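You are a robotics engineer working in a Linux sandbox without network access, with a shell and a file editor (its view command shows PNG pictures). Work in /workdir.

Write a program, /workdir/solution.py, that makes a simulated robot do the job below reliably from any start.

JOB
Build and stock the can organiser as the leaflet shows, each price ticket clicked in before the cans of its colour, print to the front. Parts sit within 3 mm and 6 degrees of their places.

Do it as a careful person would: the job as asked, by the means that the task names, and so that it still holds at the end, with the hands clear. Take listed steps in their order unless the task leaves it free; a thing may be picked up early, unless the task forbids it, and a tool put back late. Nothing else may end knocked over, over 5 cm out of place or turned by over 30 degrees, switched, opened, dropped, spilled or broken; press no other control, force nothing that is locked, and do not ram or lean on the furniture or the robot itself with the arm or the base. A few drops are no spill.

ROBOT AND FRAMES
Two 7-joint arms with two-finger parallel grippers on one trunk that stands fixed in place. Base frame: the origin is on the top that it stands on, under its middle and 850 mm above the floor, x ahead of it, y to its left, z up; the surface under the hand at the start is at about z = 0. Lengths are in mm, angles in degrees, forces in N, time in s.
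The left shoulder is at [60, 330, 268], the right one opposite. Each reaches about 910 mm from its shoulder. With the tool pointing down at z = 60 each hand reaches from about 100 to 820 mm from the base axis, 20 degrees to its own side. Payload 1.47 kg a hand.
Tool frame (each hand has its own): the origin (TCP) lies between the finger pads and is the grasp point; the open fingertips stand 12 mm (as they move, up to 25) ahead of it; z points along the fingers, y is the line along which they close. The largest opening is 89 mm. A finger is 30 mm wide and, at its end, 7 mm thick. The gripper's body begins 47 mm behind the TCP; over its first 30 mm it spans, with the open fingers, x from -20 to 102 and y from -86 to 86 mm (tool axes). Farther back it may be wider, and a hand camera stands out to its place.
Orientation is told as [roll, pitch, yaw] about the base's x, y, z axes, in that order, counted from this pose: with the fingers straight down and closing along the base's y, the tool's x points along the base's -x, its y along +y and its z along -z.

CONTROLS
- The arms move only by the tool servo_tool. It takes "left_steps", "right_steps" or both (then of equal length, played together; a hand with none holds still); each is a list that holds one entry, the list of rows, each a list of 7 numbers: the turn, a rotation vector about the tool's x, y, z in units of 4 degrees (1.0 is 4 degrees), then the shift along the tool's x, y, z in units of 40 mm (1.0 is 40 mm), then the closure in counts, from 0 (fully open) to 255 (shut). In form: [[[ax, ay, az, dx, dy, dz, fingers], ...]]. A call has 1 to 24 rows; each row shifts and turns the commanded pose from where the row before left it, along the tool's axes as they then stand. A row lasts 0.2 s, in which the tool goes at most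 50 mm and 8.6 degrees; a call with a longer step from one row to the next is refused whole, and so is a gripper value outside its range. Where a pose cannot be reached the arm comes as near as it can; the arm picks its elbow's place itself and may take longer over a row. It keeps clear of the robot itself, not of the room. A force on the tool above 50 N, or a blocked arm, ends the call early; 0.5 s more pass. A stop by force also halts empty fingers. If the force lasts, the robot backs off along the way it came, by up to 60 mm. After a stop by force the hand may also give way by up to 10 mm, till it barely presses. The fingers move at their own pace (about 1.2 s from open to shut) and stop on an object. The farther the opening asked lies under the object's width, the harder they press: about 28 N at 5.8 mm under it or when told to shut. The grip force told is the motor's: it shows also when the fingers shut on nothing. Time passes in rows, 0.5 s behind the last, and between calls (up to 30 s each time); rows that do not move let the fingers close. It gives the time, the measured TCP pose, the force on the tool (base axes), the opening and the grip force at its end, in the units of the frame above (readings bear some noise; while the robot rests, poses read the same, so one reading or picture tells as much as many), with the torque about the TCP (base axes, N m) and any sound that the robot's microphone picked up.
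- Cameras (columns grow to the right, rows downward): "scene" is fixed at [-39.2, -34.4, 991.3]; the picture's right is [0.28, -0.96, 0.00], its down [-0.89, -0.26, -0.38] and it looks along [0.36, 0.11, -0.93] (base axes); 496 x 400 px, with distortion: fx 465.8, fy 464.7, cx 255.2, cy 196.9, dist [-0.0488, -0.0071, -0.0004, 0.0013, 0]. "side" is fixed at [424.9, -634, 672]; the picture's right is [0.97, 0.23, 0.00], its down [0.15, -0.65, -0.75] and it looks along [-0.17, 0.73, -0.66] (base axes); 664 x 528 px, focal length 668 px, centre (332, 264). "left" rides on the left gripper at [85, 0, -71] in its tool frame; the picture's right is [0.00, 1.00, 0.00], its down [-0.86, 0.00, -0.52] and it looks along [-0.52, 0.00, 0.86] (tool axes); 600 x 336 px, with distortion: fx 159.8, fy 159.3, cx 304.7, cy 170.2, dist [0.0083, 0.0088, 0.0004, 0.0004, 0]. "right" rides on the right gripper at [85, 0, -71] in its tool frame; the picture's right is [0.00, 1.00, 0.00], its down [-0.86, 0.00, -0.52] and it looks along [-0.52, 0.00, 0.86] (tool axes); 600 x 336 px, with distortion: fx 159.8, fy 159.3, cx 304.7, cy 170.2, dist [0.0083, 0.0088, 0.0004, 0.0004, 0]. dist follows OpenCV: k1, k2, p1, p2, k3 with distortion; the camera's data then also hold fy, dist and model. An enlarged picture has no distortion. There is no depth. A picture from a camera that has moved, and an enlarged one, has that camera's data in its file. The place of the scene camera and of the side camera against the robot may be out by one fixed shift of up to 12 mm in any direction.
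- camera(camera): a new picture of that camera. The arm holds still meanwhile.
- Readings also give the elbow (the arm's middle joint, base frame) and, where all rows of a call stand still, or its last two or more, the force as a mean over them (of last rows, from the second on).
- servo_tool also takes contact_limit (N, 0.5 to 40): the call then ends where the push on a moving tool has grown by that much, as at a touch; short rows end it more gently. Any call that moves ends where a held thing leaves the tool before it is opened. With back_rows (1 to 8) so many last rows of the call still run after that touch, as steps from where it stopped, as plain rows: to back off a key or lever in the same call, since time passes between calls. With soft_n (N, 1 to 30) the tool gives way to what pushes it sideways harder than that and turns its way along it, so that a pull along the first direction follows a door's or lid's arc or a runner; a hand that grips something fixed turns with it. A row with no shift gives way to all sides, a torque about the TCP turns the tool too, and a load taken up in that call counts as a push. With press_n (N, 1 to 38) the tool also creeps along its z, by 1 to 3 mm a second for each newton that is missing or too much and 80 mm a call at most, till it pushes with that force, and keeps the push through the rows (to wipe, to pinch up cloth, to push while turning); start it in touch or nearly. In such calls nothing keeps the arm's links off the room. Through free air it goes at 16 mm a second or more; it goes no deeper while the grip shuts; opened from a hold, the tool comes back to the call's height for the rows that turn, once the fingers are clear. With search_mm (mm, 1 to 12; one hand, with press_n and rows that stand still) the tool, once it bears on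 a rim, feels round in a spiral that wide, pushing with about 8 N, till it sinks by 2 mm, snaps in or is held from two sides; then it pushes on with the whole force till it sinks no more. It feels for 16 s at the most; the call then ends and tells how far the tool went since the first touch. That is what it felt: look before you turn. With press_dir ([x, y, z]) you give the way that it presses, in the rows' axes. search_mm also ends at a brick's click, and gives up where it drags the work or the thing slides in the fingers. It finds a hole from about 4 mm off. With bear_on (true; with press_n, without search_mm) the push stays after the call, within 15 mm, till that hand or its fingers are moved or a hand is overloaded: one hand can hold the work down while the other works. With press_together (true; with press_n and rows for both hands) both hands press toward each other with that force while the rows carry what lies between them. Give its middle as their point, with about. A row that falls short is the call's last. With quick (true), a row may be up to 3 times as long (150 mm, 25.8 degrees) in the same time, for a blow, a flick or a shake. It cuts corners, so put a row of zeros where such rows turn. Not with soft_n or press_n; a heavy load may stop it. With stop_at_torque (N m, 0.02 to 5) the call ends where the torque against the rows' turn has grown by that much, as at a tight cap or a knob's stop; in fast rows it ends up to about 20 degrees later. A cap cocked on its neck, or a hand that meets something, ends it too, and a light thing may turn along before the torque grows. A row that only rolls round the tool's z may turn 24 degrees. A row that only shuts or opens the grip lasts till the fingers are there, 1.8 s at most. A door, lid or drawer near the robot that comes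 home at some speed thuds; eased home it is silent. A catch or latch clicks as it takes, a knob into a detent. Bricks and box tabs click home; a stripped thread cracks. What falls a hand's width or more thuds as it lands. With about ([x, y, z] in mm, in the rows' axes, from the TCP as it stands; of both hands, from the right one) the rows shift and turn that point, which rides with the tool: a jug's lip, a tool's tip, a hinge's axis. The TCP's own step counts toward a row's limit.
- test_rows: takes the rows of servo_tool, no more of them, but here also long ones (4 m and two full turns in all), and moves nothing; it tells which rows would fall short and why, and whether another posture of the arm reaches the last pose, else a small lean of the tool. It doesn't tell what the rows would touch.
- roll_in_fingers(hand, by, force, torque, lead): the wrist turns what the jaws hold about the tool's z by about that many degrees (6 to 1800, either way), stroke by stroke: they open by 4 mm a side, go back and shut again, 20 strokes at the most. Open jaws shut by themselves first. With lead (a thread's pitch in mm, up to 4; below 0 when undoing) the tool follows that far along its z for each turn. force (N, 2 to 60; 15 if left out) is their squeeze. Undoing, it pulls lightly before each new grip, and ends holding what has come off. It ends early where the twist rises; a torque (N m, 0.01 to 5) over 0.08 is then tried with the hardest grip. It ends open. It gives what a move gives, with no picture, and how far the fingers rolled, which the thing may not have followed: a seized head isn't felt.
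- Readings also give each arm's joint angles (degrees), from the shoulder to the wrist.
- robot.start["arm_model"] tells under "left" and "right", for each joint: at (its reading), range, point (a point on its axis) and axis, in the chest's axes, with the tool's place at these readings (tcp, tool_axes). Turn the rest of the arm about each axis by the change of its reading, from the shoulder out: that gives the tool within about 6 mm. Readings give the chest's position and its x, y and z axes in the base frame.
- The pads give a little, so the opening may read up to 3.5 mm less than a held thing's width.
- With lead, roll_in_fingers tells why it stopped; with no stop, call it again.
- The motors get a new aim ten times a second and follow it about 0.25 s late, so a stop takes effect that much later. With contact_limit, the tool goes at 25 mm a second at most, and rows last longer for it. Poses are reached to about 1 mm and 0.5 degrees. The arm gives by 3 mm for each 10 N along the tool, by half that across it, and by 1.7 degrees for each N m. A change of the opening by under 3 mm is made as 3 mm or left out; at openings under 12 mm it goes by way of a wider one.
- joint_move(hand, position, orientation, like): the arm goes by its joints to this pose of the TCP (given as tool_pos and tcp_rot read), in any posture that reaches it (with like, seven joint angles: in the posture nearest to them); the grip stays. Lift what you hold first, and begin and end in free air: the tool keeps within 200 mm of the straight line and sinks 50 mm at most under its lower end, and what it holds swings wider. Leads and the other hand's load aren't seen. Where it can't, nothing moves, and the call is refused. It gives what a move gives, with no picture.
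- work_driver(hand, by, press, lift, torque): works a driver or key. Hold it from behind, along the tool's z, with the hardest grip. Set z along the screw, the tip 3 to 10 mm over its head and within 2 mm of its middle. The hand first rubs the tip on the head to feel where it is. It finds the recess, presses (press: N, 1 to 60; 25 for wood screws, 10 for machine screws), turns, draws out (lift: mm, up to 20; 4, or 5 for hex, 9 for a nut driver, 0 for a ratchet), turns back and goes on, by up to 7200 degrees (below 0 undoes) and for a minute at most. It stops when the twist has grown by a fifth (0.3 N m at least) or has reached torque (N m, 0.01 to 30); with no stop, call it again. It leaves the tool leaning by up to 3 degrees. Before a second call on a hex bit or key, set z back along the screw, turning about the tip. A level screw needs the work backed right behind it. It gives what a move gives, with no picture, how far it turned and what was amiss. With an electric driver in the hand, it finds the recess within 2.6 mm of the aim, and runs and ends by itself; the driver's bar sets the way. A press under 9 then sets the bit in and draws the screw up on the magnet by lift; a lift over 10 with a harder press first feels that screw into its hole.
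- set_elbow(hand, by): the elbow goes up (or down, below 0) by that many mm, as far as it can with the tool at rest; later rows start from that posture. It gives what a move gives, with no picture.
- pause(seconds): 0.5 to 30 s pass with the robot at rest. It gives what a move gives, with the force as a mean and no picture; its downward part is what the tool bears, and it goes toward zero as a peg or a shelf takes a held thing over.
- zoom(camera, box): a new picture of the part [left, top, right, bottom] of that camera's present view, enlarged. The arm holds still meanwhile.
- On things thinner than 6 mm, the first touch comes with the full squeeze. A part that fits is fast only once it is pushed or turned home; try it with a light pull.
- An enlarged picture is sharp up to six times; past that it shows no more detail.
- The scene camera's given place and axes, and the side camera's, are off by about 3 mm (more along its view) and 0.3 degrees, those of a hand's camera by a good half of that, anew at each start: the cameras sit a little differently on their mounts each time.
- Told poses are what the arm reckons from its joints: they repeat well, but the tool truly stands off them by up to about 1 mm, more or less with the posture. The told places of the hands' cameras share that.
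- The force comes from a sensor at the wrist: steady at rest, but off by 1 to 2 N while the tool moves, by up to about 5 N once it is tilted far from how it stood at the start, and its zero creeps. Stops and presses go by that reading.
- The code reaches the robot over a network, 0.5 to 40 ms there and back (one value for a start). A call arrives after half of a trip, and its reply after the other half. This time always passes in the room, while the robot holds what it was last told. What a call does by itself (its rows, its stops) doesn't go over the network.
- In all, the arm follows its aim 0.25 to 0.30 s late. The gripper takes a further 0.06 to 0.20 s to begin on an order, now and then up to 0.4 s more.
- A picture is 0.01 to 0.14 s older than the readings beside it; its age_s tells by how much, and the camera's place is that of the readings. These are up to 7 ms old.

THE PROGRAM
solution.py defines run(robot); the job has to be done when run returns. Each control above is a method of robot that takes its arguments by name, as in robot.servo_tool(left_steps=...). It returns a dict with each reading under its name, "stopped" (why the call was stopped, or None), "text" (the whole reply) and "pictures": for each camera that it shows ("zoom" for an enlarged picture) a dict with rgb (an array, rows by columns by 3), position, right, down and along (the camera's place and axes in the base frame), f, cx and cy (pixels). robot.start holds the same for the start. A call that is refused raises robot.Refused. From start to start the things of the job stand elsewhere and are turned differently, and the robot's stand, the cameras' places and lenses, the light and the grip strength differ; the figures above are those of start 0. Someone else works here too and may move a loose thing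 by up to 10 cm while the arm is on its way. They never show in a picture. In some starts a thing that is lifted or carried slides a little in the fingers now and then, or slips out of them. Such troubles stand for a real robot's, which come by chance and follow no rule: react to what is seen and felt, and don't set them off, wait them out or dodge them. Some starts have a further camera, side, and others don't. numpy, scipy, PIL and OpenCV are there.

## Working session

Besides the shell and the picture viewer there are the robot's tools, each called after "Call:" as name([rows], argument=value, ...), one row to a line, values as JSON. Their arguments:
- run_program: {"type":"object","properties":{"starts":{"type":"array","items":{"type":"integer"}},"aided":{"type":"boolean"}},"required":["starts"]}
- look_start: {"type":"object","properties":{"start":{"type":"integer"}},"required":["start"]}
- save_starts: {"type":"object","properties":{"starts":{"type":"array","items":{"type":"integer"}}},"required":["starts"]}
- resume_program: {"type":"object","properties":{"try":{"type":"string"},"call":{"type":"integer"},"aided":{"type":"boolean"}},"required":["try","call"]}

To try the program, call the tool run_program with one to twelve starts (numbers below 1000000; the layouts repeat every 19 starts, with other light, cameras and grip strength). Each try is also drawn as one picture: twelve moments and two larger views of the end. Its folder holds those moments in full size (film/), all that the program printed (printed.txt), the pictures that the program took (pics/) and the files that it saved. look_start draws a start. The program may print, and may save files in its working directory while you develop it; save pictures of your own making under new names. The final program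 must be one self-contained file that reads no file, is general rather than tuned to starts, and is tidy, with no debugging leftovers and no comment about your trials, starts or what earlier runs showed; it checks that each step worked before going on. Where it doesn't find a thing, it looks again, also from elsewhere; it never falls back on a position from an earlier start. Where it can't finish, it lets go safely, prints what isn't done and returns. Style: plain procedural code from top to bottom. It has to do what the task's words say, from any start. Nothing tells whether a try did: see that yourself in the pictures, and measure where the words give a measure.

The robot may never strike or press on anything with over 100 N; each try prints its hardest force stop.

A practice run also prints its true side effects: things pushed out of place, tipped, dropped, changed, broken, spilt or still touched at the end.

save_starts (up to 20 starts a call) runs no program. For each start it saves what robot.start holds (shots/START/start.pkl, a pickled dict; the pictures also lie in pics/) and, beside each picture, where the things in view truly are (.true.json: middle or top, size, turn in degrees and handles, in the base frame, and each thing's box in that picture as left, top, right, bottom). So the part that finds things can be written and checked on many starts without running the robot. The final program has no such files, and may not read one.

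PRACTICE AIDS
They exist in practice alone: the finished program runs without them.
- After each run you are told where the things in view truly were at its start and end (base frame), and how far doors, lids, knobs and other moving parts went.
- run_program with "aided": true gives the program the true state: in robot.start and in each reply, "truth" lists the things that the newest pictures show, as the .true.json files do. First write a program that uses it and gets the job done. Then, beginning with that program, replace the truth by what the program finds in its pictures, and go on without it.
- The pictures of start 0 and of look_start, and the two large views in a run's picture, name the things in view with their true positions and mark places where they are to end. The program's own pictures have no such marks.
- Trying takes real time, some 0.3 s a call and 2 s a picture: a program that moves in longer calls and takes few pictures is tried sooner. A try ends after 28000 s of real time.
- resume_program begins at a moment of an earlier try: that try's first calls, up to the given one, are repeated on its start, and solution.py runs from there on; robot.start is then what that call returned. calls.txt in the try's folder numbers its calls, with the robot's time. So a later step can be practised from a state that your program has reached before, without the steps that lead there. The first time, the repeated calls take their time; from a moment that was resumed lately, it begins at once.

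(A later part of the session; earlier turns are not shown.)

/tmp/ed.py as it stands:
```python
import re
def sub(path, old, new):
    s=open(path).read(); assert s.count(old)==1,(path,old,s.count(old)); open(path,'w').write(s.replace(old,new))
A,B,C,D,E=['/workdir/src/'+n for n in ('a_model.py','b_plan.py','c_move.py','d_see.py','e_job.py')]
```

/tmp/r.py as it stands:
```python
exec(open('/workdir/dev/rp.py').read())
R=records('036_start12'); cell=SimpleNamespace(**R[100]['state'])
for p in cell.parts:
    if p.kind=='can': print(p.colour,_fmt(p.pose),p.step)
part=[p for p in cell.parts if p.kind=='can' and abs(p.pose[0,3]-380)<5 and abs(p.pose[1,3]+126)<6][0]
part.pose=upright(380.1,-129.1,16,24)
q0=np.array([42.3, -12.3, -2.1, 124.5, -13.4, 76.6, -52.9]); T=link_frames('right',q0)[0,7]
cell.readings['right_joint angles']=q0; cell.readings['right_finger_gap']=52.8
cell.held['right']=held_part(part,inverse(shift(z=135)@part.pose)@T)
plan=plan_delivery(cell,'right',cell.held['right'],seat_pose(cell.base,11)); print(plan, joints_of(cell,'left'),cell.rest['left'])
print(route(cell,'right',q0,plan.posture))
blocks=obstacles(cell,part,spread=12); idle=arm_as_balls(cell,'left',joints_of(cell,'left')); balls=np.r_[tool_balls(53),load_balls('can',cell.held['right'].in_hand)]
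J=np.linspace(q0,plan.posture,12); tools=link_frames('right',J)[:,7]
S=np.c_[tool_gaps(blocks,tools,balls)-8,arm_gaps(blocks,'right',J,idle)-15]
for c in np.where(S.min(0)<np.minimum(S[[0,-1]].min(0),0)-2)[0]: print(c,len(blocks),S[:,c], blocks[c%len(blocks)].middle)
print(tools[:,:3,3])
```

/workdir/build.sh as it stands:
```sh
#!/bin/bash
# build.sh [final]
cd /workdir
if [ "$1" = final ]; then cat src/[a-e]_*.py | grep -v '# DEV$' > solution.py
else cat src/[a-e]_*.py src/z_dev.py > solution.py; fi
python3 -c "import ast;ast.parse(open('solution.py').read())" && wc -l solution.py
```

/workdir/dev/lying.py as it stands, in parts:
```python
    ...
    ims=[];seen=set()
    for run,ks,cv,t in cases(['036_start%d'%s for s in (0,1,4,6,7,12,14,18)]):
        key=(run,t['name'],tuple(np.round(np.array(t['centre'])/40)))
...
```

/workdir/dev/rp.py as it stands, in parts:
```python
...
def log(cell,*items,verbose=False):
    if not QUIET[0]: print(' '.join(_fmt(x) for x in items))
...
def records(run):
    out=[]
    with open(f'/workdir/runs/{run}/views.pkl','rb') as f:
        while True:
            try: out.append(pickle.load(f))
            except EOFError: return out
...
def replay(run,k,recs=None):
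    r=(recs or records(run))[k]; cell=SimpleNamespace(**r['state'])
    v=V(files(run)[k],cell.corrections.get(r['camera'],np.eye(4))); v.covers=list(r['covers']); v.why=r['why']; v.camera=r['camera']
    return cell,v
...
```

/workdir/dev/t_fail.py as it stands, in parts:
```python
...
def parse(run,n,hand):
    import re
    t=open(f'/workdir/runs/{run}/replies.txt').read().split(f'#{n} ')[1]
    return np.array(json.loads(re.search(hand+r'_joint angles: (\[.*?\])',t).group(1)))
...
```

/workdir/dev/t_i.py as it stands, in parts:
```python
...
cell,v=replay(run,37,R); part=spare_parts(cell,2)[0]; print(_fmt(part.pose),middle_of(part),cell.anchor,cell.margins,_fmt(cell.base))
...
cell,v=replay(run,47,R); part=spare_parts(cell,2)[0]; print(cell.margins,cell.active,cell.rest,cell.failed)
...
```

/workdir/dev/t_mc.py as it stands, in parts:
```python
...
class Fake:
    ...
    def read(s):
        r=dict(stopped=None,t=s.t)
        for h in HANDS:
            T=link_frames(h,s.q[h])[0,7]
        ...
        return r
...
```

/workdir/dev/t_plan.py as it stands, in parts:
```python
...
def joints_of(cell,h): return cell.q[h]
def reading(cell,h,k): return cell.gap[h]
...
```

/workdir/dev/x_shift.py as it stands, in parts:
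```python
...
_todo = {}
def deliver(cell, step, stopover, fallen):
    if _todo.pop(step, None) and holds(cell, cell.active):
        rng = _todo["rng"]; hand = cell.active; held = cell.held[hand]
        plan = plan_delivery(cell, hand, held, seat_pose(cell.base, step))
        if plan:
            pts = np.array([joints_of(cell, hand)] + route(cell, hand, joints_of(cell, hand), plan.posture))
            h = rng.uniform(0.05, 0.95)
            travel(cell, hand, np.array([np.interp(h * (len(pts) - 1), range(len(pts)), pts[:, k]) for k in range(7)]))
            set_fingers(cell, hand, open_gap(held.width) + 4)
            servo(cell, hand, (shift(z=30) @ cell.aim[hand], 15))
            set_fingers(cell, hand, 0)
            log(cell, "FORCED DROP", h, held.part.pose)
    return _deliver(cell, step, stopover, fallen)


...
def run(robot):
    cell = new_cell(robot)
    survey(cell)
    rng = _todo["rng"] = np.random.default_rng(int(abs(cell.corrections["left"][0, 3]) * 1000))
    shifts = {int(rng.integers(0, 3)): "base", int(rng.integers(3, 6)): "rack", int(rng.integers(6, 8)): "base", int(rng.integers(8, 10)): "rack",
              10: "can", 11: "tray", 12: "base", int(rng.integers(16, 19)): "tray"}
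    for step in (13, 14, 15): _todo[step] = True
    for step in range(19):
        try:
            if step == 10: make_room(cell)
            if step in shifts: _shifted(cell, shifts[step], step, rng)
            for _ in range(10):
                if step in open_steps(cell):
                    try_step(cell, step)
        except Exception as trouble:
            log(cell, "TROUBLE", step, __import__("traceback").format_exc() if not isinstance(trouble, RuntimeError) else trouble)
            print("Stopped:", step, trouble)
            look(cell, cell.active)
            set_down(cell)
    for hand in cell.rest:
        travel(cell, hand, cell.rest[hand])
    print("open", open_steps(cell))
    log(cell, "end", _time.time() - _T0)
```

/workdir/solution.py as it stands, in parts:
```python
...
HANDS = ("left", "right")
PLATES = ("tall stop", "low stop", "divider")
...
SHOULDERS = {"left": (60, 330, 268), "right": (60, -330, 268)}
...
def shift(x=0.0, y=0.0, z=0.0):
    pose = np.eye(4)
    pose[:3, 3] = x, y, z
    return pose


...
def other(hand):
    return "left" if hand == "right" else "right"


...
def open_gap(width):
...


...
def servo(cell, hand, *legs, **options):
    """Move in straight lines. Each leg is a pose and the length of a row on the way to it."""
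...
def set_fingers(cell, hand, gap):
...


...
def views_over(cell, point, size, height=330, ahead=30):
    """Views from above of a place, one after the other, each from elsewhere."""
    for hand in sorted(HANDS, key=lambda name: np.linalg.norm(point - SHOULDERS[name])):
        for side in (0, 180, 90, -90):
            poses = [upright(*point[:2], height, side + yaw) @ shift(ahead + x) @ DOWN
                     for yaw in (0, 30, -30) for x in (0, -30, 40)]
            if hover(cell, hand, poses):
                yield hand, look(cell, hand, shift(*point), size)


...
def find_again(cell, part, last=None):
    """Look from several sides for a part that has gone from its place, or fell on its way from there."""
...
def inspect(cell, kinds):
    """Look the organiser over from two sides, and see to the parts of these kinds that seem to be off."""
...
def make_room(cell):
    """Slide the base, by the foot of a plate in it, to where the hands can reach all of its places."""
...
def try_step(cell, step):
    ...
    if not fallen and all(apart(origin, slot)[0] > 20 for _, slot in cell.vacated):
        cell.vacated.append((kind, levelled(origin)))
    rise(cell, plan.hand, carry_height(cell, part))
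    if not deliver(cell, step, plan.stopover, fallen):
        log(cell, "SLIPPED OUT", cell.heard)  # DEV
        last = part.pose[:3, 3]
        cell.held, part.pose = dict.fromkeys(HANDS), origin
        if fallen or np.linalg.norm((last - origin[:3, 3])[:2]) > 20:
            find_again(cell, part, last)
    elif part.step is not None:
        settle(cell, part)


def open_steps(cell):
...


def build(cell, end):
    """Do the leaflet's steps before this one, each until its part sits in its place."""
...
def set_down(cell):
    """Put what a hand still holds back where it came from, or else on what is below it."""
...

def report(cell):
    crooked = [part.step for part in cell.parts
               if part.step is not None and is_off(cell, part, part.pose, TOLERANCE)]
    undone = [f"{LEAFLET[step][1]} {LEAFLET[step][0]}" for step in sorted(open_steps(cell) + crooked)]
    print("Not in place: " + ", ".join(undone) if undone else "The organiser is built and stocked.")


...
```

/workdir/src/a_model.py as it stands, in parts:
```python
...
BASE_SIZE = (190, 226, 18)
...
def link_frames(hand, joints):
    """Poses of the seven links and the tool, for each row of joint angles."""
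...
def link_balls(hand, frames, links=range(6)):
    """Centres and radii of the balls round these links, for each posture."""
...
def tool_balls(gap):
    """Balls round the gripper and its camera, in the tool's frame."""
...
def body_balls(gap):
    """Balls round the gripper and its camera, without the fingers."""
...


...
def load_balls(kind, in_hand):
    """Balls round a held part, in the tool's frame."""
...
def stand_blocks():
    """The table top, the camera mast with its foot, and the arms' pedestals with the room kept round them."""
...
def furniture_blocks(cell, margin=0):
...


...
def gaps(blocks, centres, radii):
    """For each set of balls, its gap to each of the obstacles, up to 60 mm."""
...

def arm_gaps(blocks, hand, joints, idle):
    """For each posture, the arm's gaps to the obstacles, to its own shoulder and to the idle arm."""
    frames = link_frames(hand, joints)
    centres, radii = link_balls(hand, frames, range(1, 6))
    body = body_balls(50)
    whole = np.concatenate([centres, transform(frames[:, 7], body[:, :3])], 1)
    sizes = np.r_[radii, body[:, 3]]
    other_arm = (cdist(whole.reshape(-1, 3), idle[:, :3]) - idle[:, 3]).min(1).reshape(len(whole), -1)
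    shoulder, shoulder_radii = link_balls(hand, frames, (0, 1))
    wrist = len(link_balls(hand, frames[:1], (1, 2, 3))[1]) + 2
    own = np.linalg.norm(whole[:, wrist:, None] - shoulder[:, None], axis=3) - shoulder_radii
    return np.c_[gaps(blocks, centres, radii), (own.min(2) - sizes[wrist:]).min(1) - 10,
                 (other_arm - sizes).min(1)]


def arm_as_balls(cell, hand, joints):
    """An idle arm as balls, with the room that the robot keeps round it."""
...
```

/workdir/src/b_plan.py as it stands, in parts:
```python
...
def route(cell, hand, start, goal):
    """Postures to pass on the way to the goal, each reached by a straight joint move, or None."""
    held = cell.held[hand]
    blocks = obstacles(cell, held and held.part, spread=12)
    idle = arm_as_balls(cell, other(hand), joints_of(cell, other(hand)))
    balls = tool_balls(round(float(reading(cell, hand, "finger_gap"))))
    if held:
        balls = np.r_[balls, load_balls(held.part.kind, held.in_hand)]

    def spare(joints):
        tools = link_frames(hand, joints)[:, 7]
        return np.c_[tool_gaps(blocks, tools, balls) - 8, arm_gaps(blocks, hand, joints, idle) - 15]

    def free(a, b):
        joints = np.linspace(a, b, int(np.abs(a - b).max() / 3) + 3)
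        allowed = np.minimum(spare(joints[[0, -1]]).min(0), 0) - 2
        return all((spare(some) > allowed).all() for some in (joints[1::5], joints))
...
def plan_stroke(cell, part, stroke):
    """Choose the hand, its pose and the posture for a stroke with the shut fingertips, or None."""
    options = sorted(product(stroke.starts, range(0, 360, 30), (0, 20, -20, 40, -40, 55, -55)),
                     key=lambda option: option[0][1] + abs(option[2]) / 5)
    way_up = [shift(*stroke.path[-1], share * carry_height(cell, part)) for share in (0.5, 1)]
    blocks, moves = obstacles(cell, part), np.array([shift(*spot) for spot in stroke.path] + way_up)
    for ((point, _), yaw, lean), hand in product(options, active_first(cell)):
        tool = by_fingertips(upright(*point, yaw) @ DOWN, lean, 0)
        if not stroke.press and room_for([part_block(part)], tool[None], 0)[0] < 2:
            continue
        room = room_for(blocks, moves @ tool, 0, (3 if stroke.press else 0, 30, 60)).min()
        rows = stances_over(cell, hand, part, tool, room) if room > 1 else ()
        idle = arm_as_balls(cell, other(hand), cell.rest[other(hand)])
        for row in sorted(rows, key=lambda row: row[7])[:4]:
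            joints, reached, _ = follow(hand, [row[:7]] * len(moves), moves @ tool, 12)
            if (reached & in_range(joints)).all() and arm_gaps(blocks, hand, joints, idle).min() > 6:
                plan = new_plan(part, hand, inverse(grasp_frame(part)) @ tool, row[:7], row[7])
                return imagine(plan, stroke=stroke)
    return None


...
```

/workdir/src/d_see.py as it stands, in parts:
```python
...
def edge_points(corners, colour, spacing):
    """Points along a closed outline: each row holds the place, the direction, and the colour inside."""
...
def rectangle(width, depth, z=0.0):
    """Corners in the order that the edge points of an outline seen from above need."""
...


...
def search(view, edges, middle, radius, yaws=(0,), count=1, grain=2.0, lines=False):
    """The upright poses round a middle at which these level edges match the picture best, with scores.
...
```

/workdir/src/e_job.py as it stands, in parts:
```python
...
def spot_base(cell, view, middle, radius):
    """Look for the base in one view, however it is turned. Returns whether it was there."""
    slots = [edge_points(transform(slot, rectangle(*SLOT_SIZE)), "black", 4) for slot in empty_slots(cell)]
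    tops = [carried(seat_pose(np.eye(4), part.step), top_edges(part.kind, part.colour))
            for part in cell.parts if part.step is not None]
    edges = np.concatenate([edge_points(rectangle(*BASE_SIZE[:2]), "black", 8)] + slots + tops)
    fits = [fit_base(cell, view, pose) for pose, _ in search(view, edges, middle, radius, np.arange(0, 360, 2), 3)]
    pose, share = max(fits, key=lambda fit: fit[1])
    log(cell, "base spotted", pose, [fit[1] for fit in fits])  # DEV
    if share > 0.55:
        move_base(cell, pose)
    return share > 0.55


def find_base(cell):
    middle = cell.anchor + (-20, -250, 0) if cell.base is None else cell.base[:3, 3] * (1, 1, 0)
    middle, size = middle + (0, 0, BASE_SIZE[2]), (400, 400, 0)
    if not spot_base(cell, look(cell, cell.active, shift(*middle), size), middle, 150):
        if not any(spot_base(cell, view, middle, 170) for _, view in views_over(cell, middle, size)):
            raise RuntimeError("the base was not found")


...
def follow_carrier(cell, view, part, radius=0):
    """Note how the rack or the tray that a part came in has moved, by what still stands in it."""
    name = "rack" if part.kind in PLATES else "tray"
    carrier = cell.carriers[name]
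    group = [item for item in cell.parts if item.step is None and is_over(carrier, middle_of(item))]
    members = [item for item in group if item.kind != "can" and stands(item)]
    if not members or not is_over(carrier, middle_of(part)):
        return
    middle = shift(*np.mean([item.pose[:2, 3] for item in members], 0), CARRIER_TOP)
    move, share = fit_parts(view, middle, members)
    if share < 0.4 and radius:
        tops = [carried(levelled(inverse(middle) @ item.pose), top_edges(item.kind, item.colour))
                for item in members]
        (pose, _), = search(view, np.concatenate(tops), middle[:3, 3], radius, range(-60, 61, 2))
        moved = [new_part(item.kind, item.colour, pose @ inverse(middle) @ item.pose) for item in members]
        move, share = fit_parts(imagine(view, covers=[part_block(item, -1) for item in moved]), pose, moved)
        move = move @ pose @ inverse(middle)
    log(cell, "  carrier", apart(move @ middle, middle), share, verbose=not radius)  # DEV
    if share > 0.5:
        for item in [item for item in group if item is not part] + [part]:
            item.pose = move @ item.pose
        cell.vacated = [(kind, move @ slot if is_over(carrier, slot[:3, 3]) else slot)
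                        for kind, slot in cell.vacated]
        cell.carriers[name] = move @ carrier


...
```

```bash
cd /workdir && export OMP_NUM_THREADS=1 OPENBLAS_NUM_THREADS=1; awk '/^#541 /{p=1} /^#546 /{p=0} p' runs/035_start0/replies.txt | grep -a "^#\|left_tool_pos\|left_tcp\|left_joint\|left_contact\|stopped\|leant" | cut -c1-140; awk '{n=substr($2,2)+0} n>=528 && n<=548' runs/035_start0/log.txt | grep -av "drag path" | cut -c1-170; cat > /tmp/r2.py <<'EOF'
exec(open('/workdir/dev/rp.py').read())
import re
R=records('035_start0')
L=[l for l in open('/workdir/runs/035_start0/log.txt',errors='ignore') if re.match(r' *\d+ #(\d+) v',l) and int(l.split()[1][1:])<=543]
k=int(L[-1].split()[2][1:]); cell=SimpleNamespace(**R[k]['state']); print(cell.margins,cell.anchor)
T=open('/workdir/runs/035_start0/replies.txt',errors='ignore').read()
for n in (542,543,544):
    b=T.split('\n#%d '%n)[1].split('\n#')[0]; q=np.array(eval(re.search(r'left_joint angles: (.*)',b)[1]))
    fr=link_frames('left',q); blocks=stand_blocks()+furniture_blocks(cell)
    for link in range(1,6):
        c,r=link_balls('left',fr,(link,)); G=np.array([gaps(blocks,c[:,[i]],r[[i]])[0] for i in range(len(r))])
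        i,j=np.unravel_index(np.argmin(G),G.shape); print(n,link,'ball',c[0,i],'gap %.0f'%G[i,j],'block',j,blocks[j].middle)
    print(arm_gaps(blocks,'left',q[None],arm_as_balls(cell,'right',joints_of(cell,'right')))[0,-2:])
EOF
python3 /tmp/r2.py
```

```text
#541 servo_tool {'left_steps': [[[-9.074896471504953e-18, -2.3253388802885514e-17, -1.1286035829874116e-18, -0.060261338408113076, 0.0, 0.07
left_tool_pos: [324.6, 132.6, 49.5]
left_tcp_rot: [0.2, 40.2, 119.9]
left_contact_force: [-0.1, -2.3, 1.6]
left_joint angles: [20.7, -8.6, 13.9, 165.4, 127.7, 23.1, -148.9]
#542 servo_tool {'left_steps': [[[-4.5374482357524766e-18, -1.1626694401442757e-17, -5.643017914937058e-19, -0.07074713652097286, -0.0264188
left_tool_pos: [309.7, 193.2, 49.2]
left_tcp_rot: [0.2, 40.2, 119.8]
left_contact_force: [0.0, -2.4, 1.0]
left_joint angles: [15.4, -17.2, 6.2, 174.3, 111.5, 27.6, -144.5]
#543 servo_tool {'left_steps': [[[1.299531355395764e-16, 4.33831509998143e-16, -1.7891769775203063e-16, 0.11295509535169095, 0.0004665754954
left_tool_pos: [307.2, 194.0, 47.6]
left_tcp_rot: [0.2, 39.7, 119.9]
left_contact_force: [-0.2, 1.1, -0.7]
left_joint angles: [57.1, -20.0, -38.1, 172.2, 115.3, 15.1, -155.1]
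the left forearm leant on something, up to 62 N
stopped in row 2 (left hand): the arm was blocked (forearm on something outside); the commanded pose is now the measured one
#544 servo_tool {'left_steps': [[[0.016504848581176797, 0.01875835689039591, -0.004765556181883808, 0.7239936886194682, 0.09729880372370907,
left_tool_pos: [309.4, 178.4, 76.1]
left_tcp_rot: [-0.2, 39.4, 119.0]
left_contact_force: [0.2, 0.8, -0.9]
left_joint angles: [56.7, -28.1, -29.4, 173.6, 106.0, 8.0, -138.5]
the left forearm leant on something, up to 47 N
stopped in row 3 (left hand): the arm was blocked (forearm on something outside); the commanded pose is now the measured one
#545 joint_move {'hand': 'left', 'position': [251.5476740868222, 70.52790280163522, 116.95768952762339], 'orientation': [-16.011312834513955
left_tool_pos: [251.6, 70.0, 116.7]
left_tcp_rot: [-16.0, 38.6, 62.9]
left_contact_force: [0.7, 0.4, -1.0]
left_joint angles: [49.2, -28.3, -6.4, 171.2, 75.3, 28.1, -134.8]
 737 #535 v98 spotted divider white <317.7 189.4 7.8|179.7> 0.74 tilt 46.2 true d(0.40 -0.20 -0.40) yaw 0 tilt 45 (0.74 0.74 0.73 0.38 0.38 0.37 0.36 0.35 0.34 0.30 0.29 
 737 #535 v98 9 divider white left lean pushing cost 21.8 None
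 750 #539 v99   seen <318.3 189.3 7.8|179.7> 0.68 (0.63 0.18) 46.1 true d(-0.20 -0.10 -0.40) yaw 0 tilt 45
 753 #541 v99   on the part 1.3 (-0.10 -2.3 1.6)
 757 #542 v99   dragged (-14.9 60.6 -0.30) (0.00 -2.4 1.0)
 760 #543 v99 STOP servo_tool stopped in row 2 (left hand): the arm was blocked (forearm on something outside); the commanded pose is now th
 762 #544 v99 STOP servo_tool stopped in row 3 (left hand): the arm was blocked (forearm on something outside); the commanded pose is now th
 762 #544 v99 LOST divider white <318.3 189.3 7.8|179.7> (303.3 230.1 26.6) (thud)
(15, 22) [308.76 306.12   0.  ]
542 1 ball [ 37.43 248.05 268.  ] gap 48 block 4 [ 60. 330.  84.]
542 2 ball [  2.98 345.71 459.06] gap 60 block 0 [150.   0. -50.]
542 3 ball [ 50.29 404.13 565.73] gap 60 block 0 [150.   0. -50.]
542 4 ball [151.6  267.24 251.74] gap 57 block 4 [ 60. 330.  84.]
542 5 ball [179.44 267.8  262.9 ] gap 60 block 0 [150.   0. -50.]
[  6.3  431.62]
543 1 ball [-11.37 283.83 268.  ] gap 48 block 4 [ 60. 330.  84.]
543 2 ball [ 22.84 387.43 455.94] gap 60 block 0 [150.   0. -50.]
543 3 ball [129.95 441.47 525.95] gap 9 block 8 [434.76 524.12 500.  ]
543 4 ball [177.35 322.84 429.24] gap 60 block 0 [150.   0. -50.]
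543 5 ball [190.36 262.69 271.01] gap 60 block 0 [150.   0. -50.]
[ 18.85 464.35]
544 1 ball [-11.04 283.33 268.  ] gap 48 block 4 [ 60. 330.  84.]
544 2 ball [  8.28 408.74 444.43] gap 60 block 0 [150.   0. -50.]
544 3 ball [135.67 438.04 518.37] gap 9 block 8 [434.76 524.12 500.  ]
544 4 ball [151.87 323.64 439.75] gap 60 block 0 [150.   0. -50.]
544 5 ball [173.48 255.53 285.74] gap 60 block 0 [150.   0. -50.]
[  8.57 455.75]
```

```bash
cd /workdir && export OMP_NUM_THREADS=1 OPENBLAS_NUM_THREADS=1 && cp -r src src_bak_036 && python3 - <<'EOF'
exec(open('/tmp/ed.py').read())
sub(A,'''def arm_gaps(blocks, hand, joints, idle):
    """For each posture, the arm's gaps to the obstacles, to its own shoulder and to the idle arm."""
    frames = link_frames(hand, joints)
    centres, radii = link_balls(hand, frames, range(1, 6))
    body = body_balls(50)
''','''def arm_gaps(blocks, hand, joints, idle, load=()):
    """For each posture, the arm's gaps to the obstacles, and with its load to its shoulder and the idle arm."""
    frames = link_frames(hand, joints)
    centres, radii = link_balls(hand, frames, range(1, 6))
    body = np.array([*body_balls(50), *load])
''')
sub(B,'''    balls = tool_balls(round(float(reading(cell, hand, "finger_gap"))))
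    if held:
        balls = np.r_[balls, load_balls(held.part.kind, held.in_hand)]
''','''    load = load_balls(held.part.kind, held.in_hand) if held else ()
    balls = np.array([*tool_balls(round(float(reading(cell, hand, "finger_gap")))), *load])
''')
sub(B,"arm_gaps(blocks, hand, joints, idle) - 15]","arm_gaps(blocks, hand, joints, idle, load) - 15]")
sub(B,"arm_gaps(blocks, hand, joints, idle).min() > 6:","arm_gaps(blocks, hand, joints, idle).min() > 12:")
sub(E,'''            for part in cell.parts if part.step is not None]
    edges = np.concatenate([edge_points(rectangle(*BASE_SIZE[:2])''','''            for part in cell.parts if part.step is not None and part.kind != "can"]
    edges = np.concatenate([edge_points(rectangle(*BASE_SIZE[:2])''')
sub(E,"    if share < 0.4 and radius:","    if share < 0.6 and radius:")
EOF
python3 /tmp/r.py | sed -n 8p; cat > /tmp/sb.py <<'EOF'
exec(open('/workdir/dev/rp.py').read())
for s in (0,1,4,6,7,12,14,18):
    run='036_start%d'%s; R=records(run)
    ks=[k for k,r in enumerate(R) if r['why']=='find_base' and any(p.kind=='can' and p.step is not None for p in r['state']['parts'])]
    for k in ks[:1]+ks[-1:]:
        cell,v=replay(run,k,R); print(s,k,sum(p.kind=='can' and p.step is not None for p in cell.parts),end=' ')
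        spot_base(cell,v,cell.base[:3,3],150)
EOF
python3 /tmp/sb.py
```

```text
[array([ 111.72,    9.52,  -39.37,   92.93,  -10.08,   67.65, -130.62]), array([  96.47,   49.22,  -56.64,   59.36,   25.76,   81.61, -116.93])]
0 110 2 base spotted <286.6 57.9 18.0|0.2> (0.74 0.58 0.71)
0 214 2 base spotted <286.7 57.9 18.0|0.3> (0.60 0.28 0.47)
1 146 2 base spotted <266.1 48.4 18.0|-4.3> (0.58 0.80 0.35)
1 200 2 base spotted <266.0 48.5 18.0|-4.2> (0.60 0.49 0.35)
4 106 2 base spotted <331.5 261.2 18.0|1.2> (0.54 0.54 0.44)
4 197 2 base spotted <329.1 260.8 18.0|1.0> (0.63 0.42 0.29)
6 110 2 base spotted <330.7 259.6 18.0|-4.2> (0.75 0.50 0.70)
6 218 2 base spotted <329.8 259.6 18.0|-4.2> (0.71 0.50 0.35)
7 100 2 base spotted <314.9 103.3 18.0|2.9> (0.75 0.51 0.23)
7 160 2 base spotted <315.7 103.1 18.0|3.0> (0.70 0.41 0.14)
12 126 1 base spotted <305.0 220.2 18.0|95.3> (0.51 0.44 0.32)
12 216 1 base spotted <306.6 221.0 18.0|95.5> (0.48 0.30 0.20)
14 112 2 base spotted <334.7 101.8 18.0|-0.6> (0.73 0.59 0.30)
14 164 2 base spotted <334.5 102.7 18.0|-0.4> (0.84 0.58 0.76)
18 95 2 base spotted <232.4 44.6 18.0|-102.9> (0.74 0.34 0.13)
18 158 2 base spotted <232.1 45.2 18.0|-103.0> (0.63 0.53 0.35)
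```

```bash
cd /workdir && python3 - <<'EOF'
exec(open('/tmp/ed.py').read())
sub(E,'''    for hand in sorted(HANDS, key=lambda name: np.linalg.norm(point - SHOULDERS[name])):
''','''    hands = [hand for hand in HANDS if not cell.held[other(hand)]]
    for hand in sorted(hands, key=lambda name: np.linalg.norm(point - SHOULDERS[name])):
''')
sub(E,'''            find_again(cell, part, last)
    elif part.step is not None:''','''            find_again(cell, part, last)
        # A can that falls on the organiser may knock its plates askew.
        if kind == "can" and np.linalg.norm((last - cell.base[:3, 3])[:2]) < 170:
            inspect(cell, PLATES)
    elif part.step is not None:''')
s=open('dev/x_shift.py').read()
s=s.replace("h = rng.uniform(0.05, 0.95)","h = 1.0")
s=s.replace("            set_fingers(cell, hand, open_gap(held.width) + 4)\n","            servo(cell, hand, (shift(z=-rng.uniform(0, 25)) @ cell.aim[hand], 15))\n            set_fingers(cell, hand, open_gap(held.width) + 4)\n")
a=s.index("    shifts = {"); b=s.index("    for step in range(19):")
s=s[:a]+'''    shifts = {int(rng.integers(3, 6)): "rack", 12: "base", 17: "base"}
    for step in (int(rng.integers(10, 12)), int(rng.integers(13, 16))): _todo[step] = True
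'''+s[b:]
s=s.replace("            set_down(cell)\n","            set_down(cell)\n            break\n    else:\n        inspect(cell, ('can', 'tall stop'))\n        build(cell, 19)\n")
s=s.replace("            if step == 10: make_room(cell)\n","            if step == 10: make_room(cell); inspect(cell, PLATES)\n")
s=s.replace('    print("open", open_steps(cell))','    report(cell)')
open('dev/x_shift2.py','w').write(s)
EOF
./build.sh && cat dev/x_shift2.py >> solution.py && python3 -c "import ast;ast.parse(open('solution.py').read())"; cat dev/end.py; cat dev/sum.py
```

```text
2372 solution.py
# stdin lines: start | base x y yaw | 4 dividers, 3 low, 3 tall, 5 cans as x y pairs
import sys,numpy as np
from scipy.optimize import least_squares
P={'d':[(8,y) for y in(-99,-33,33,99)],'l':[(-54,y) for y in(-66,0,66)],'t':[(62,y) for y in(-66,0,66)],
   's':[(31.5,66),(-23.6,66)],'a':[(31.5,0),(-23.6,0)],'p':[(31.5,-66),(-23.6,-66)]}
K='ddddllltttssaap'
for line in sys.stdin:
    if not line.strip(): continue
    n,b,r=line.split('|'); b=np.array(b.split(),float); r=np.array(r.split(),float).reshape(-1,2)
    def err(p):
        c,s=np.cos(np.radians(p[2])),np.sin(np.radians(p[2])); q=(r-p[:2])@np.array([[c,-s],[s,c]])
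        return np.array([min((x-np.array(t) for t in P[k]),key=np.linalg.norm) for x,k in zip(q,K)])
    p=least_squares(lambda p:np.r_[err(p)[:7].ravel(),p[:2]-b[:2]],[b[0],b[1],b[2]+90]).x
    e=err(p); d=np.hypot(*e.T)
    print(n,'div/low max %.1f'%d[:7].max(),'tall',d[7:10].round(1),'cans',d[10:].round(1),e[10:].round(1).tolist())
import sys,glob,re
for d in sorted(glob.glob(f'/workdir/runs/{sys.argv[1]}_*'),key=lambda d:int(d.split('start')[1])):
    L=open(d+'/log.txt').read().splitlines()
    pr=open(d+'/printed.txt').read().strip()[-300:] if glob.glob(d+'/printed.txt') else ''
    s=int(d.split('start')[1]); print('==',s,'layout',s%19,L[-1].strip(),pr)
    step=''
    for l in L:
        m=re.match(r' *\d+ #\d+ v\d+ (\d+ \w.*?) lean',l)
        if m: step=m.group(1)
        bad=re.search(r'[A-Z]{4}|slid ',l) and '~' not in l
        m=re.search(r'  down (\S+)',l)
        if m and (m.group(1)=='None' or abs(float(m.group(1)))>4): bad=True
        m=re.search(r'load true d\((\S+) (\S+) (\S+)\) yaw (\S+) tilt (\S+)',l)
        if m and 'ticket' not in step and len(sys.argv)>2 and (max(abs(float(m.group(i))) for i in (1,2,3))>3.6 or abs(float(m.group(5)))>3): bad=True
        m=re.search(r'moved \((\S+) ',l)
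        if m and float(m.group(1))>6: bad=True
        if bad: print('  ',step,'|',re.sub(' +',' ',l)[:190])
```

Call:
run_program(starts=[0,4,6,7,12,18], aided=true)

```text
start 0: the program ran to its end; ended at 870 s after 631 calls; force stops 0; side effects: none; picture: runs/037_start0/film.png
truly, at the start (base frame, mm): organiser base middle [287.0, 57.0, 9.0], turned -89.0 degrees; lane divider middle [355.0, 391.0, 39.0], turned 0.0 degrees; lane divider middle [355.0, 335.0, 39.0], turned 0.0 degrees; lane divider middle [355.0, 279.0, 39.0], turned 0.0 degrees; lane divider middle [355.0, 223.0, 39.0], turned 0.0 degrees; low stop middle [205.0, 379.0, 31.0], turned -90.0 degrees; low stop middle [205.0, 307.0, 31.0], turned -90.0 degrees; low stop middle [205.0, 235.0, 31.0], turned -90.0 degrees; tall stop middle [250.0, 379.0, 49.0], turned -90.0 degrees; tall stop middle [250.0, 307.0, 49.0], turned -90.0 degrees; tall stop middle [250.0, 235.0, 49.0], turned -90.0 degrees; stout can middle [285.0, -274.0, 72.0], turned 4.0 degrees; stout can middle [375.0, -124.0, 72.0], turned -21.0 degrees; pale ale can middle [276.0, -130.0, 72.0], turned 29.0 degrees; pale ale can middle [380.0, -196.0, 72.0], turned 4.0 degrees; pilsner can middle [280.0, -202.0, 72.0], turned 54.0 degrees
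truly, at the end (base frame, mm): organiser base middle [286.0, 57.0, 9.0], turned -89.0 degrees; lane divider middle [295.0, -42.0, 41.0], turned -180.0 degrees; lane divider middle [295.0, 24.0, 41.0], turned 1.0 degrees; lane divider middle [294.0, 90.0, 41.0], turned -179.0 degrees; lane divider middle [294.0, 156.0, 41.0], turned 0.0 degrees; low stop middle [233.0, -10.0, 33.0], turned 90.0 degrees; low stop middle [232.0, 56.0, 33.0], turned -89.0 degrees; low stop middle [232.0, 122.0, 33.0], turned -89.0 degrees; tall stop middle [348.0, 58.0, 51.0], turned -89.0 degrees; tall stop middle [349.0, -9.0, 51.0], turned -89.0 degrees; tall stop middle [348.0, 124.0, 51.0], turned -89.0 degrees; stout can middle [318.0, 123.0, 74.0], turned -1.0 degrees; stout can middle [263.0, 123.0, 74.0], turned -1.0 degrees; pale ale can middle [264.0, 56.0, 74.0], turned 2.0 degrees; pale ale can middle [318.0, 57.0, 74.0], turned 3.0 degrees; pilsner can middle [264.0, -10.0, 74.0], turned 1.0 degrees
Stopped: 17 the base was not found
Not in place: orange ticket, black ticket

start 4: the program ran to its end; ended at 908 s after 685 calls; force stops 0; side effects: none; picture: runs/037_start4/film.png
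truly, at the start (base frame, mm): organiser base middle [259.0, 265.0, 9.0], turned -88.0 degrees; lane divider middle [355.0, 591.0, 39.0], turned 0.0 degrees; lane divider middle [355.0, 535.0, 39.0], turned 0.0 degrees; lane divider middle [355.0, 479.0, 39.0], turned 0.0 degrees; lane divider middle [355.0, 423.0, 39.0], turned 0.0 degrees; low stop middle [205.0, 579.0, 31.0], turned -90.0 degrees; low stop middle [205.0, 507.0, 31.0], turned -90.0 degrees; low stop middle [205.0, 435.0, 31.0], turned -90.0 degrees; tall stop middle [250.0, 579.0, 49.0], turned -90.0 degrees; tall stop middle [250.0, 507.0, 49.0], turned -90.0 degrees; tall stop middle [250.0, 435.0, 49.0], turned -90.0 degrees; stout can middle [280.0, -79.0, 72.0], turned 0.0 degrees; stout can middle [364.0, 76.0, 72.0], turned -8.0 degrees; pale ale can middle [280.0, 65.0, 72.0], turned 25.0 degrees; pale ale can middle [380.0, -7.0, 72.0], turned 0.0 degrees; pilsner can middle [280.0, -7.0, 72.0], turned 50.0 degrees
truly, at the end (base frame, mm): organiser base middle [329.0, 263.0, 9.0], turned -89.0 degrees; lane divider middle [340.0, 164.0, 41.0], turned -178.0 degrees; lane divider middle [338.0, 230.0, 41.0], turned 1.0 degrees; lane divider middle [336.0, 296.0, 41.0], turned 1.0 degrees; lane divider middle [335.0, 362.0, 41.0], turned 1.0 degrees; low stop middle [277.0, 196.0, 33.0], turned -89.0 degrees; low stop middle [275.0, 262.0, 33.0], turned -89.0 degrees; low stop middle [274.0, 328.0, 33.0], turned -89.0 degrees; tall stop middle [391.0, 264.0, 51.0], turned -89.0 degrees; tall stop middle [393.0, 199.0, 51.0], turned -89.0 degrees; tall stop middle [390.0, 330.0, 51.0], turned -89.0 degrees; stout can middle [359.0, 329.0, 74.0], turned 1.0 degrees; stout can middle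 [306.0, 329.0, 74.0], turned 2.0 degrees; pale ale can middle [307.0, 262.0, 74.0], turned 2.0 degrees; pale ale can middle [362.0, 263.0, 74.0], turned 1.0 degrees; pilsner can middle [309.0, 196.0, 74.0], turned 2.0 degrees
The organiser is built and stocked.

start 6: the program ran to its end; ended at 780 s after 597 calls; force stops 0; side effects: none; picture: runs/037_start6/film.png
truly, at the start (base frame, mm): organiser base middle [330.0, 260.0, 9.0], turned -94.0 degrees; lane divider middle [416.0, 600.0, 39.0], turned -3.0 degrees; lane divider middle [413.0, 544.0, 39.0], turned -3.0 degrees; lane divider middle [410.0, 488.0, 39.0], turned -3.0 degrees; lane divider middle [407.0, 432.0, 39.0], turned -3.0 degrees; low stop middle [266.0, 596.0, 31.0], turned -93.0 degrees; low stop middle [262.0, 524.0, 31.0], turned -93.0 degrees; low stop middle [258.0, 452.0, 31.0], turned -93.0 degrees; tall stop middle [311.0, 594.0, 49.0], turned -93.0 degrees; tall stop middle [307.0, 522.0, 49.0], turned -93.0 degrees; tall stop middle [303.0, 450.0, 49.0], turned -93.0 degrees; stout can middle [329.0, -74.0, 72.0], turned 3.0 degrees; stout can middle [420.0, 76.0, 72.0], turned -22.0 degrees; pale ale can middle [320.0, 70.0, 72.0], turned 28.0 degrees; pale ale can middle [424.0, 4.0, 72.0], turned 3.0 degrees; pilsner can middle [324.0, -2.0, 72.0], turned 53.0 degrees
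truly, at the end (base frame, mm): organiser base middle [330.0, 260.0, 9.0], turned -94.0 degrees; lane divider middle [331.0, 160.0, 41.0], turned 176.0 degrees; lane divider middle [336.0, 226.0, 41.0], turned 176.0 degrees; lane divider middle [341.0, 292.0, 41.0], turned -4.0 degrees; lane divider middle [345.0, 358.0, 41.0], turned -4.0 degrees; low stop middle [272.0, 198.0, 33.0], turned -94.0 degrees; low stop middle [276.0, 264.0, 33.0], turned -94.0 degrees; low stop middle [281.0, 330.0, 33.0], turned -94.0 degrees; tall stop middle [392.0, 255.0, 51.0], turned -94.0 degrees; tall stop middle [387.0, 189.0, 51.0], turned -94.0 degrees; tall stop middle [397.0, 321.0, 51.0], turned -94.0 degrees; stout can middle [312.0, 327.0, 74.0], turned -8.0 degrees; stout can middle [367.0, 322.0, 74.0], turned -5.0 degrees; pale ale can middle [308.0, 261.0, 74.0], turned -3.0 degrees; pale ale can middle [361.0, 258.0, 74.0], turned -4.0 degrees; pilsner can middle [303.0, 196.0, 74.0], turned -4.0 degrees
Stopped: 17 the base was not found
Not in place: orange ticket, black ticket

start 7: the program ran to its end; ended at 539 s after 418 calls; force stops 0; side effects: none; picture: runs/037_start7/film.png
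truly, at the start (base frame, mm): organiser base middle [316.0, 103.0, 9.0], turned -87.0 degrees; lane divider middle [358.0, 447.0, 39.0], turned 2.0 degrees; lane divider middle [360.0, 391.0, 39.0], turned 2.0 degrees; lane divider middle [362.0, 335.0, 39.0], turned 2.0 degrees; lane divider middle [365.0, 279.0, 39.0], turned 2.0 degrees; low stop middle [208.0, 429.0, 31.0], turned -88.0 degrees; low stop middle [211.0, 357.0, 31.0], turned -88.0 degrees; low stop middle [214.0, 285.0, 31.0], turned -88.0 degrees; tall stop middle [253.0, 431.0, 49.0], turned -88.0 degrees; tall stop middle [256.0, 359.0, 49.0], turned -88.0 degrees; tall stop middle [259.0, 287.0, 49.0], turned -88.0 degrees; stout can middle [280.0, -229.0, 72.0], turned 0.0 degrees; stout can middle [370.0, -77.0, 72.0], turned 81.0 degrees; pale ale can middle [272.0, -69.0, 72.0], turned -31.0 degrees; pale ale can middle [380.0, -157.0, 72.0], turned 0.0 degrees; pilsner can middle [280.0, -157.0, 72.0], turned 50.0 degrees
truly, at the end (base frame, mm): organiser base middle [316.0, 103.0, 9.0], turned -87.0 degrees; lane divider middle [329.0, 4.0, 41.0], turned 3.0 degrees; lane divider middle [326.0, 71.0, 41.0], turned 3.0 degrees; lane divider middle [322.0, 136.0, 41.0], turned -177.0 degrees; lane divider middle [319.0, 202.0, 41.0], turned 3.0 degrees; low stop middle [262.0, 34.0, 33.0], turned 93.0 degrees; low stop middle [261.0, 100.0, 33.0], turned -87.0 degrees; low stop middle [258.0, 166.0, 33.0], turned -87.0 degrees; tall stop middle [378.0, 106.0, 51.0], turned -87.0 degrees; tall stop middle [381.0, 40.0, 51.0], turned -87.0 degrees; tall stop middle [374.0, 172.0, 51.0], turned -87.0 degrees; stout can middle [280.0, -229.0, 72.0], turned 0.0 degrees; stout can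 middle [370.0, -77.0, 72.0], turned 81.0 degrees; pale ale can middle [272.0, -69.0, 72.0], turned -31.0 degrees; pale ale can middle [348.0, 104.0, 74.0], turned 4.0 degrees; pilsner can middle [280.0, -157.0, 72.0], turned 50.0 degrees
Stopped: 11 can lost
Not in place: blue can, black can, orange can, blue can, black can, blue ticket, orange ticket, black ticket

start 12: the program ran to its end; ended at 800 s after 595 calls; force stops 0; side effects: none; picture: runs/037_start12/film.png
truly, at the start (base frame, mm): organiser base middle [322.0, 221.0, 9.0], turned 3.0 degrees; lane divider middle [349.0, 548.0, 39.0], turned 0.0 degrees; lane divider middle [349.0, 492.0, 39.0], turned 0.0 degrees; lane divider middle [349.0, 436.0, 39.0], turned 0.0 degrees; lane divider middle [349.0, 380.0, 39.0], turned 0.0 degrees; low stop middle [199.0, 536.0, 31.0], turned -90.0 degrees; low stop middle [199.0, 464.0, 31.0], turned -90.0 degrees; low stop middle [199.0, 392.0, 31.0], turned -90.0 degrees; tall stop middle [244.0, 536.0, 49.0], turned -90.0 degrees; tall stop middle [244.0, 464.0, 49.0], turned -90.0 degrees; tall stop middle [244.0, 392.0, 49.0], turned -90.0 degrees; stout can middle [280.0, -129.0, 72.0], turned 0.0 degrees; stout can middle [373.0, 30.0, 72.0], turned -72.0 degrees; pale ale can middle [280.0, 15.0, 72.0], turned 25.0 degrees; pale ale can middle [380.0, -57.0, 72.0], turned 0.0 degrees; pilsner can middle [280.0, -57.0, 72.0], turned 50.0 degrees
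truly, at the end (base frame, mm): organiser base middle [303.0, 221.0, 9.0], turned 8.0 degrees; lane divider middle [400.0, 242.0, 41.0], turned -82.0 degrees; lane divider middle [334.0, 233.0, 41.0], turned -82.0 degrees; lane divider middle [269.0, 223.0, 41.0], turned -82.0 degrees; lane divider middle [204.0, 215.0, 41.0], turned -82.0 degrees; low stop middle [376.0, 177.0, 33.0], turned -172.0 degrees; low stop middle [311.0, 168.0, 33.0], turned -172.0 degrees; low stop middle [245.0, 158.0, 33.0], turned -172.0 degrees; tall stop middle [294.0, 282.0, 51.0], turned -173.0 degrees; tall stop middle [360.0, 291.0, 51.0], turned -172.0 degrees; tall stop middle [229.0, 273.0, 51.0], turned -173.0 degrees; stout can middle [234.0, 242.0, 74.0], turned 99.0 degrees; stout can middle [242.0, 189.0, 74.0], turned 97.0 degrees; pale ale can middle [306.0, 197.0, 74.0], turned 98.0 degrees; pale ale can middle [299.0, 252.0, 74.0], turned 97.0 degrees; pilsner can middle [372.0, 207.0, 74.0], turned 97.0 degrees
Stopped: 17 the base was not found
Not in place: orange ticket, black ticket

start 18: the program ran to its end; ended at 156 s after 132 calls; force stops 0; side effects: none; picture: runs/037_start18/film.png
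truly, at the start (base frame, mm): organiser base middle [233.0, 45.0, 9.0], turned 167.0 degrees; lane divider middle [363.0, 394.0, 39.0], turned -5.0 degrees; lane divider middle [358.0, 339.0, 39.0], turned -5.0 degrees; lane divider middle [353.0, 283.0, 39.0], turned -5.0 degrees; lane divider middle [348.0, 227.0, 39.0], turned -5.0 degrees; low stop middle [213.0, 396.0, 31.0], turned -95.0 degrees; low stop middle [206.0, 324.0, 31.0], turned -95.0 degrees; low stop middle [200.0, 252.0, 31.0], turned -95.0 degrees; tall stop middle [258.0, 392.0, 49.0], turned -95.0 degrees; tall stop middle [251.0, 320.0, 49.0], turned -95.0 degrees; tall stop middle [245.0, 248.0, 49.0], turned -95.0 degrees; stout can middle [278.0, -274.0, 72.0], turned -2.0 degrees; stout can middle [383.0, -134.0, 72.0], turned -27.0 degrees; pale ale can middle [283.0, -130.0, 72.0], turned 23.0 degrees; pale ale can middle [381.0, -205.0, 72.0], turned -2.0 degrees; pilsner can middle [281.0, -202.0, 72.0], turned 48.0 degrees
truly, at the end (base frame, mm): organiser base middle [233.0, 45.0, 9.0], turned 167.0 degrees; lane divider middle [363.0, 394.0, 39.0], turned -5.0 degrees; lane divider middle [358.0, 339.0, 39.0], turned -5.0 degrees; lane divider middle [353.0, 283.0, 39.0], turned -5.0 degrees; lane divider middle [348.0, 227.0, 39.0], turned -5.0 degrees; low stop middle [213.0, 396.0, 31.0], turned -95.0 degrees; low stop middle [206.0, 324.0, 31.0], turned -95.0 degrees; low stop middle [200.0, 252.0, 31.0], turned -95.0 degrees; tall stop middle [219.0, -15.0, 51.0], turned -13.0 degrees; tall stop middle [154.0, -1.0, 51.0], turned -13.0 degrees; tall stop middle [284.0, -30.0, 51.0], turned 167.0 degrees; stout can middle [278.0, -274.0, 72.0], turned -2.0 degrees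; stout can middle [383.0, -134.0, 72.0], turned -27.0 degrees; pale ale can middle [283.0, -130.0, 72.0], turned 23.0 degrees; pale ale can middle [381.0, -205.0, 72.0], turned -2.0 degrees; pilsner can middle [281.0, -202.0, 72.0], turned 48.0 degrees
Stopped: 3 the right arm cannot get out of the way: no clear way
Not in place: green low stop, green low stop, green low stop, white divider, white divider, white divider, white divider, orange can, blue can, black can, orange can, blue can, black can, blue ticket, orange ticket, black ticket
```

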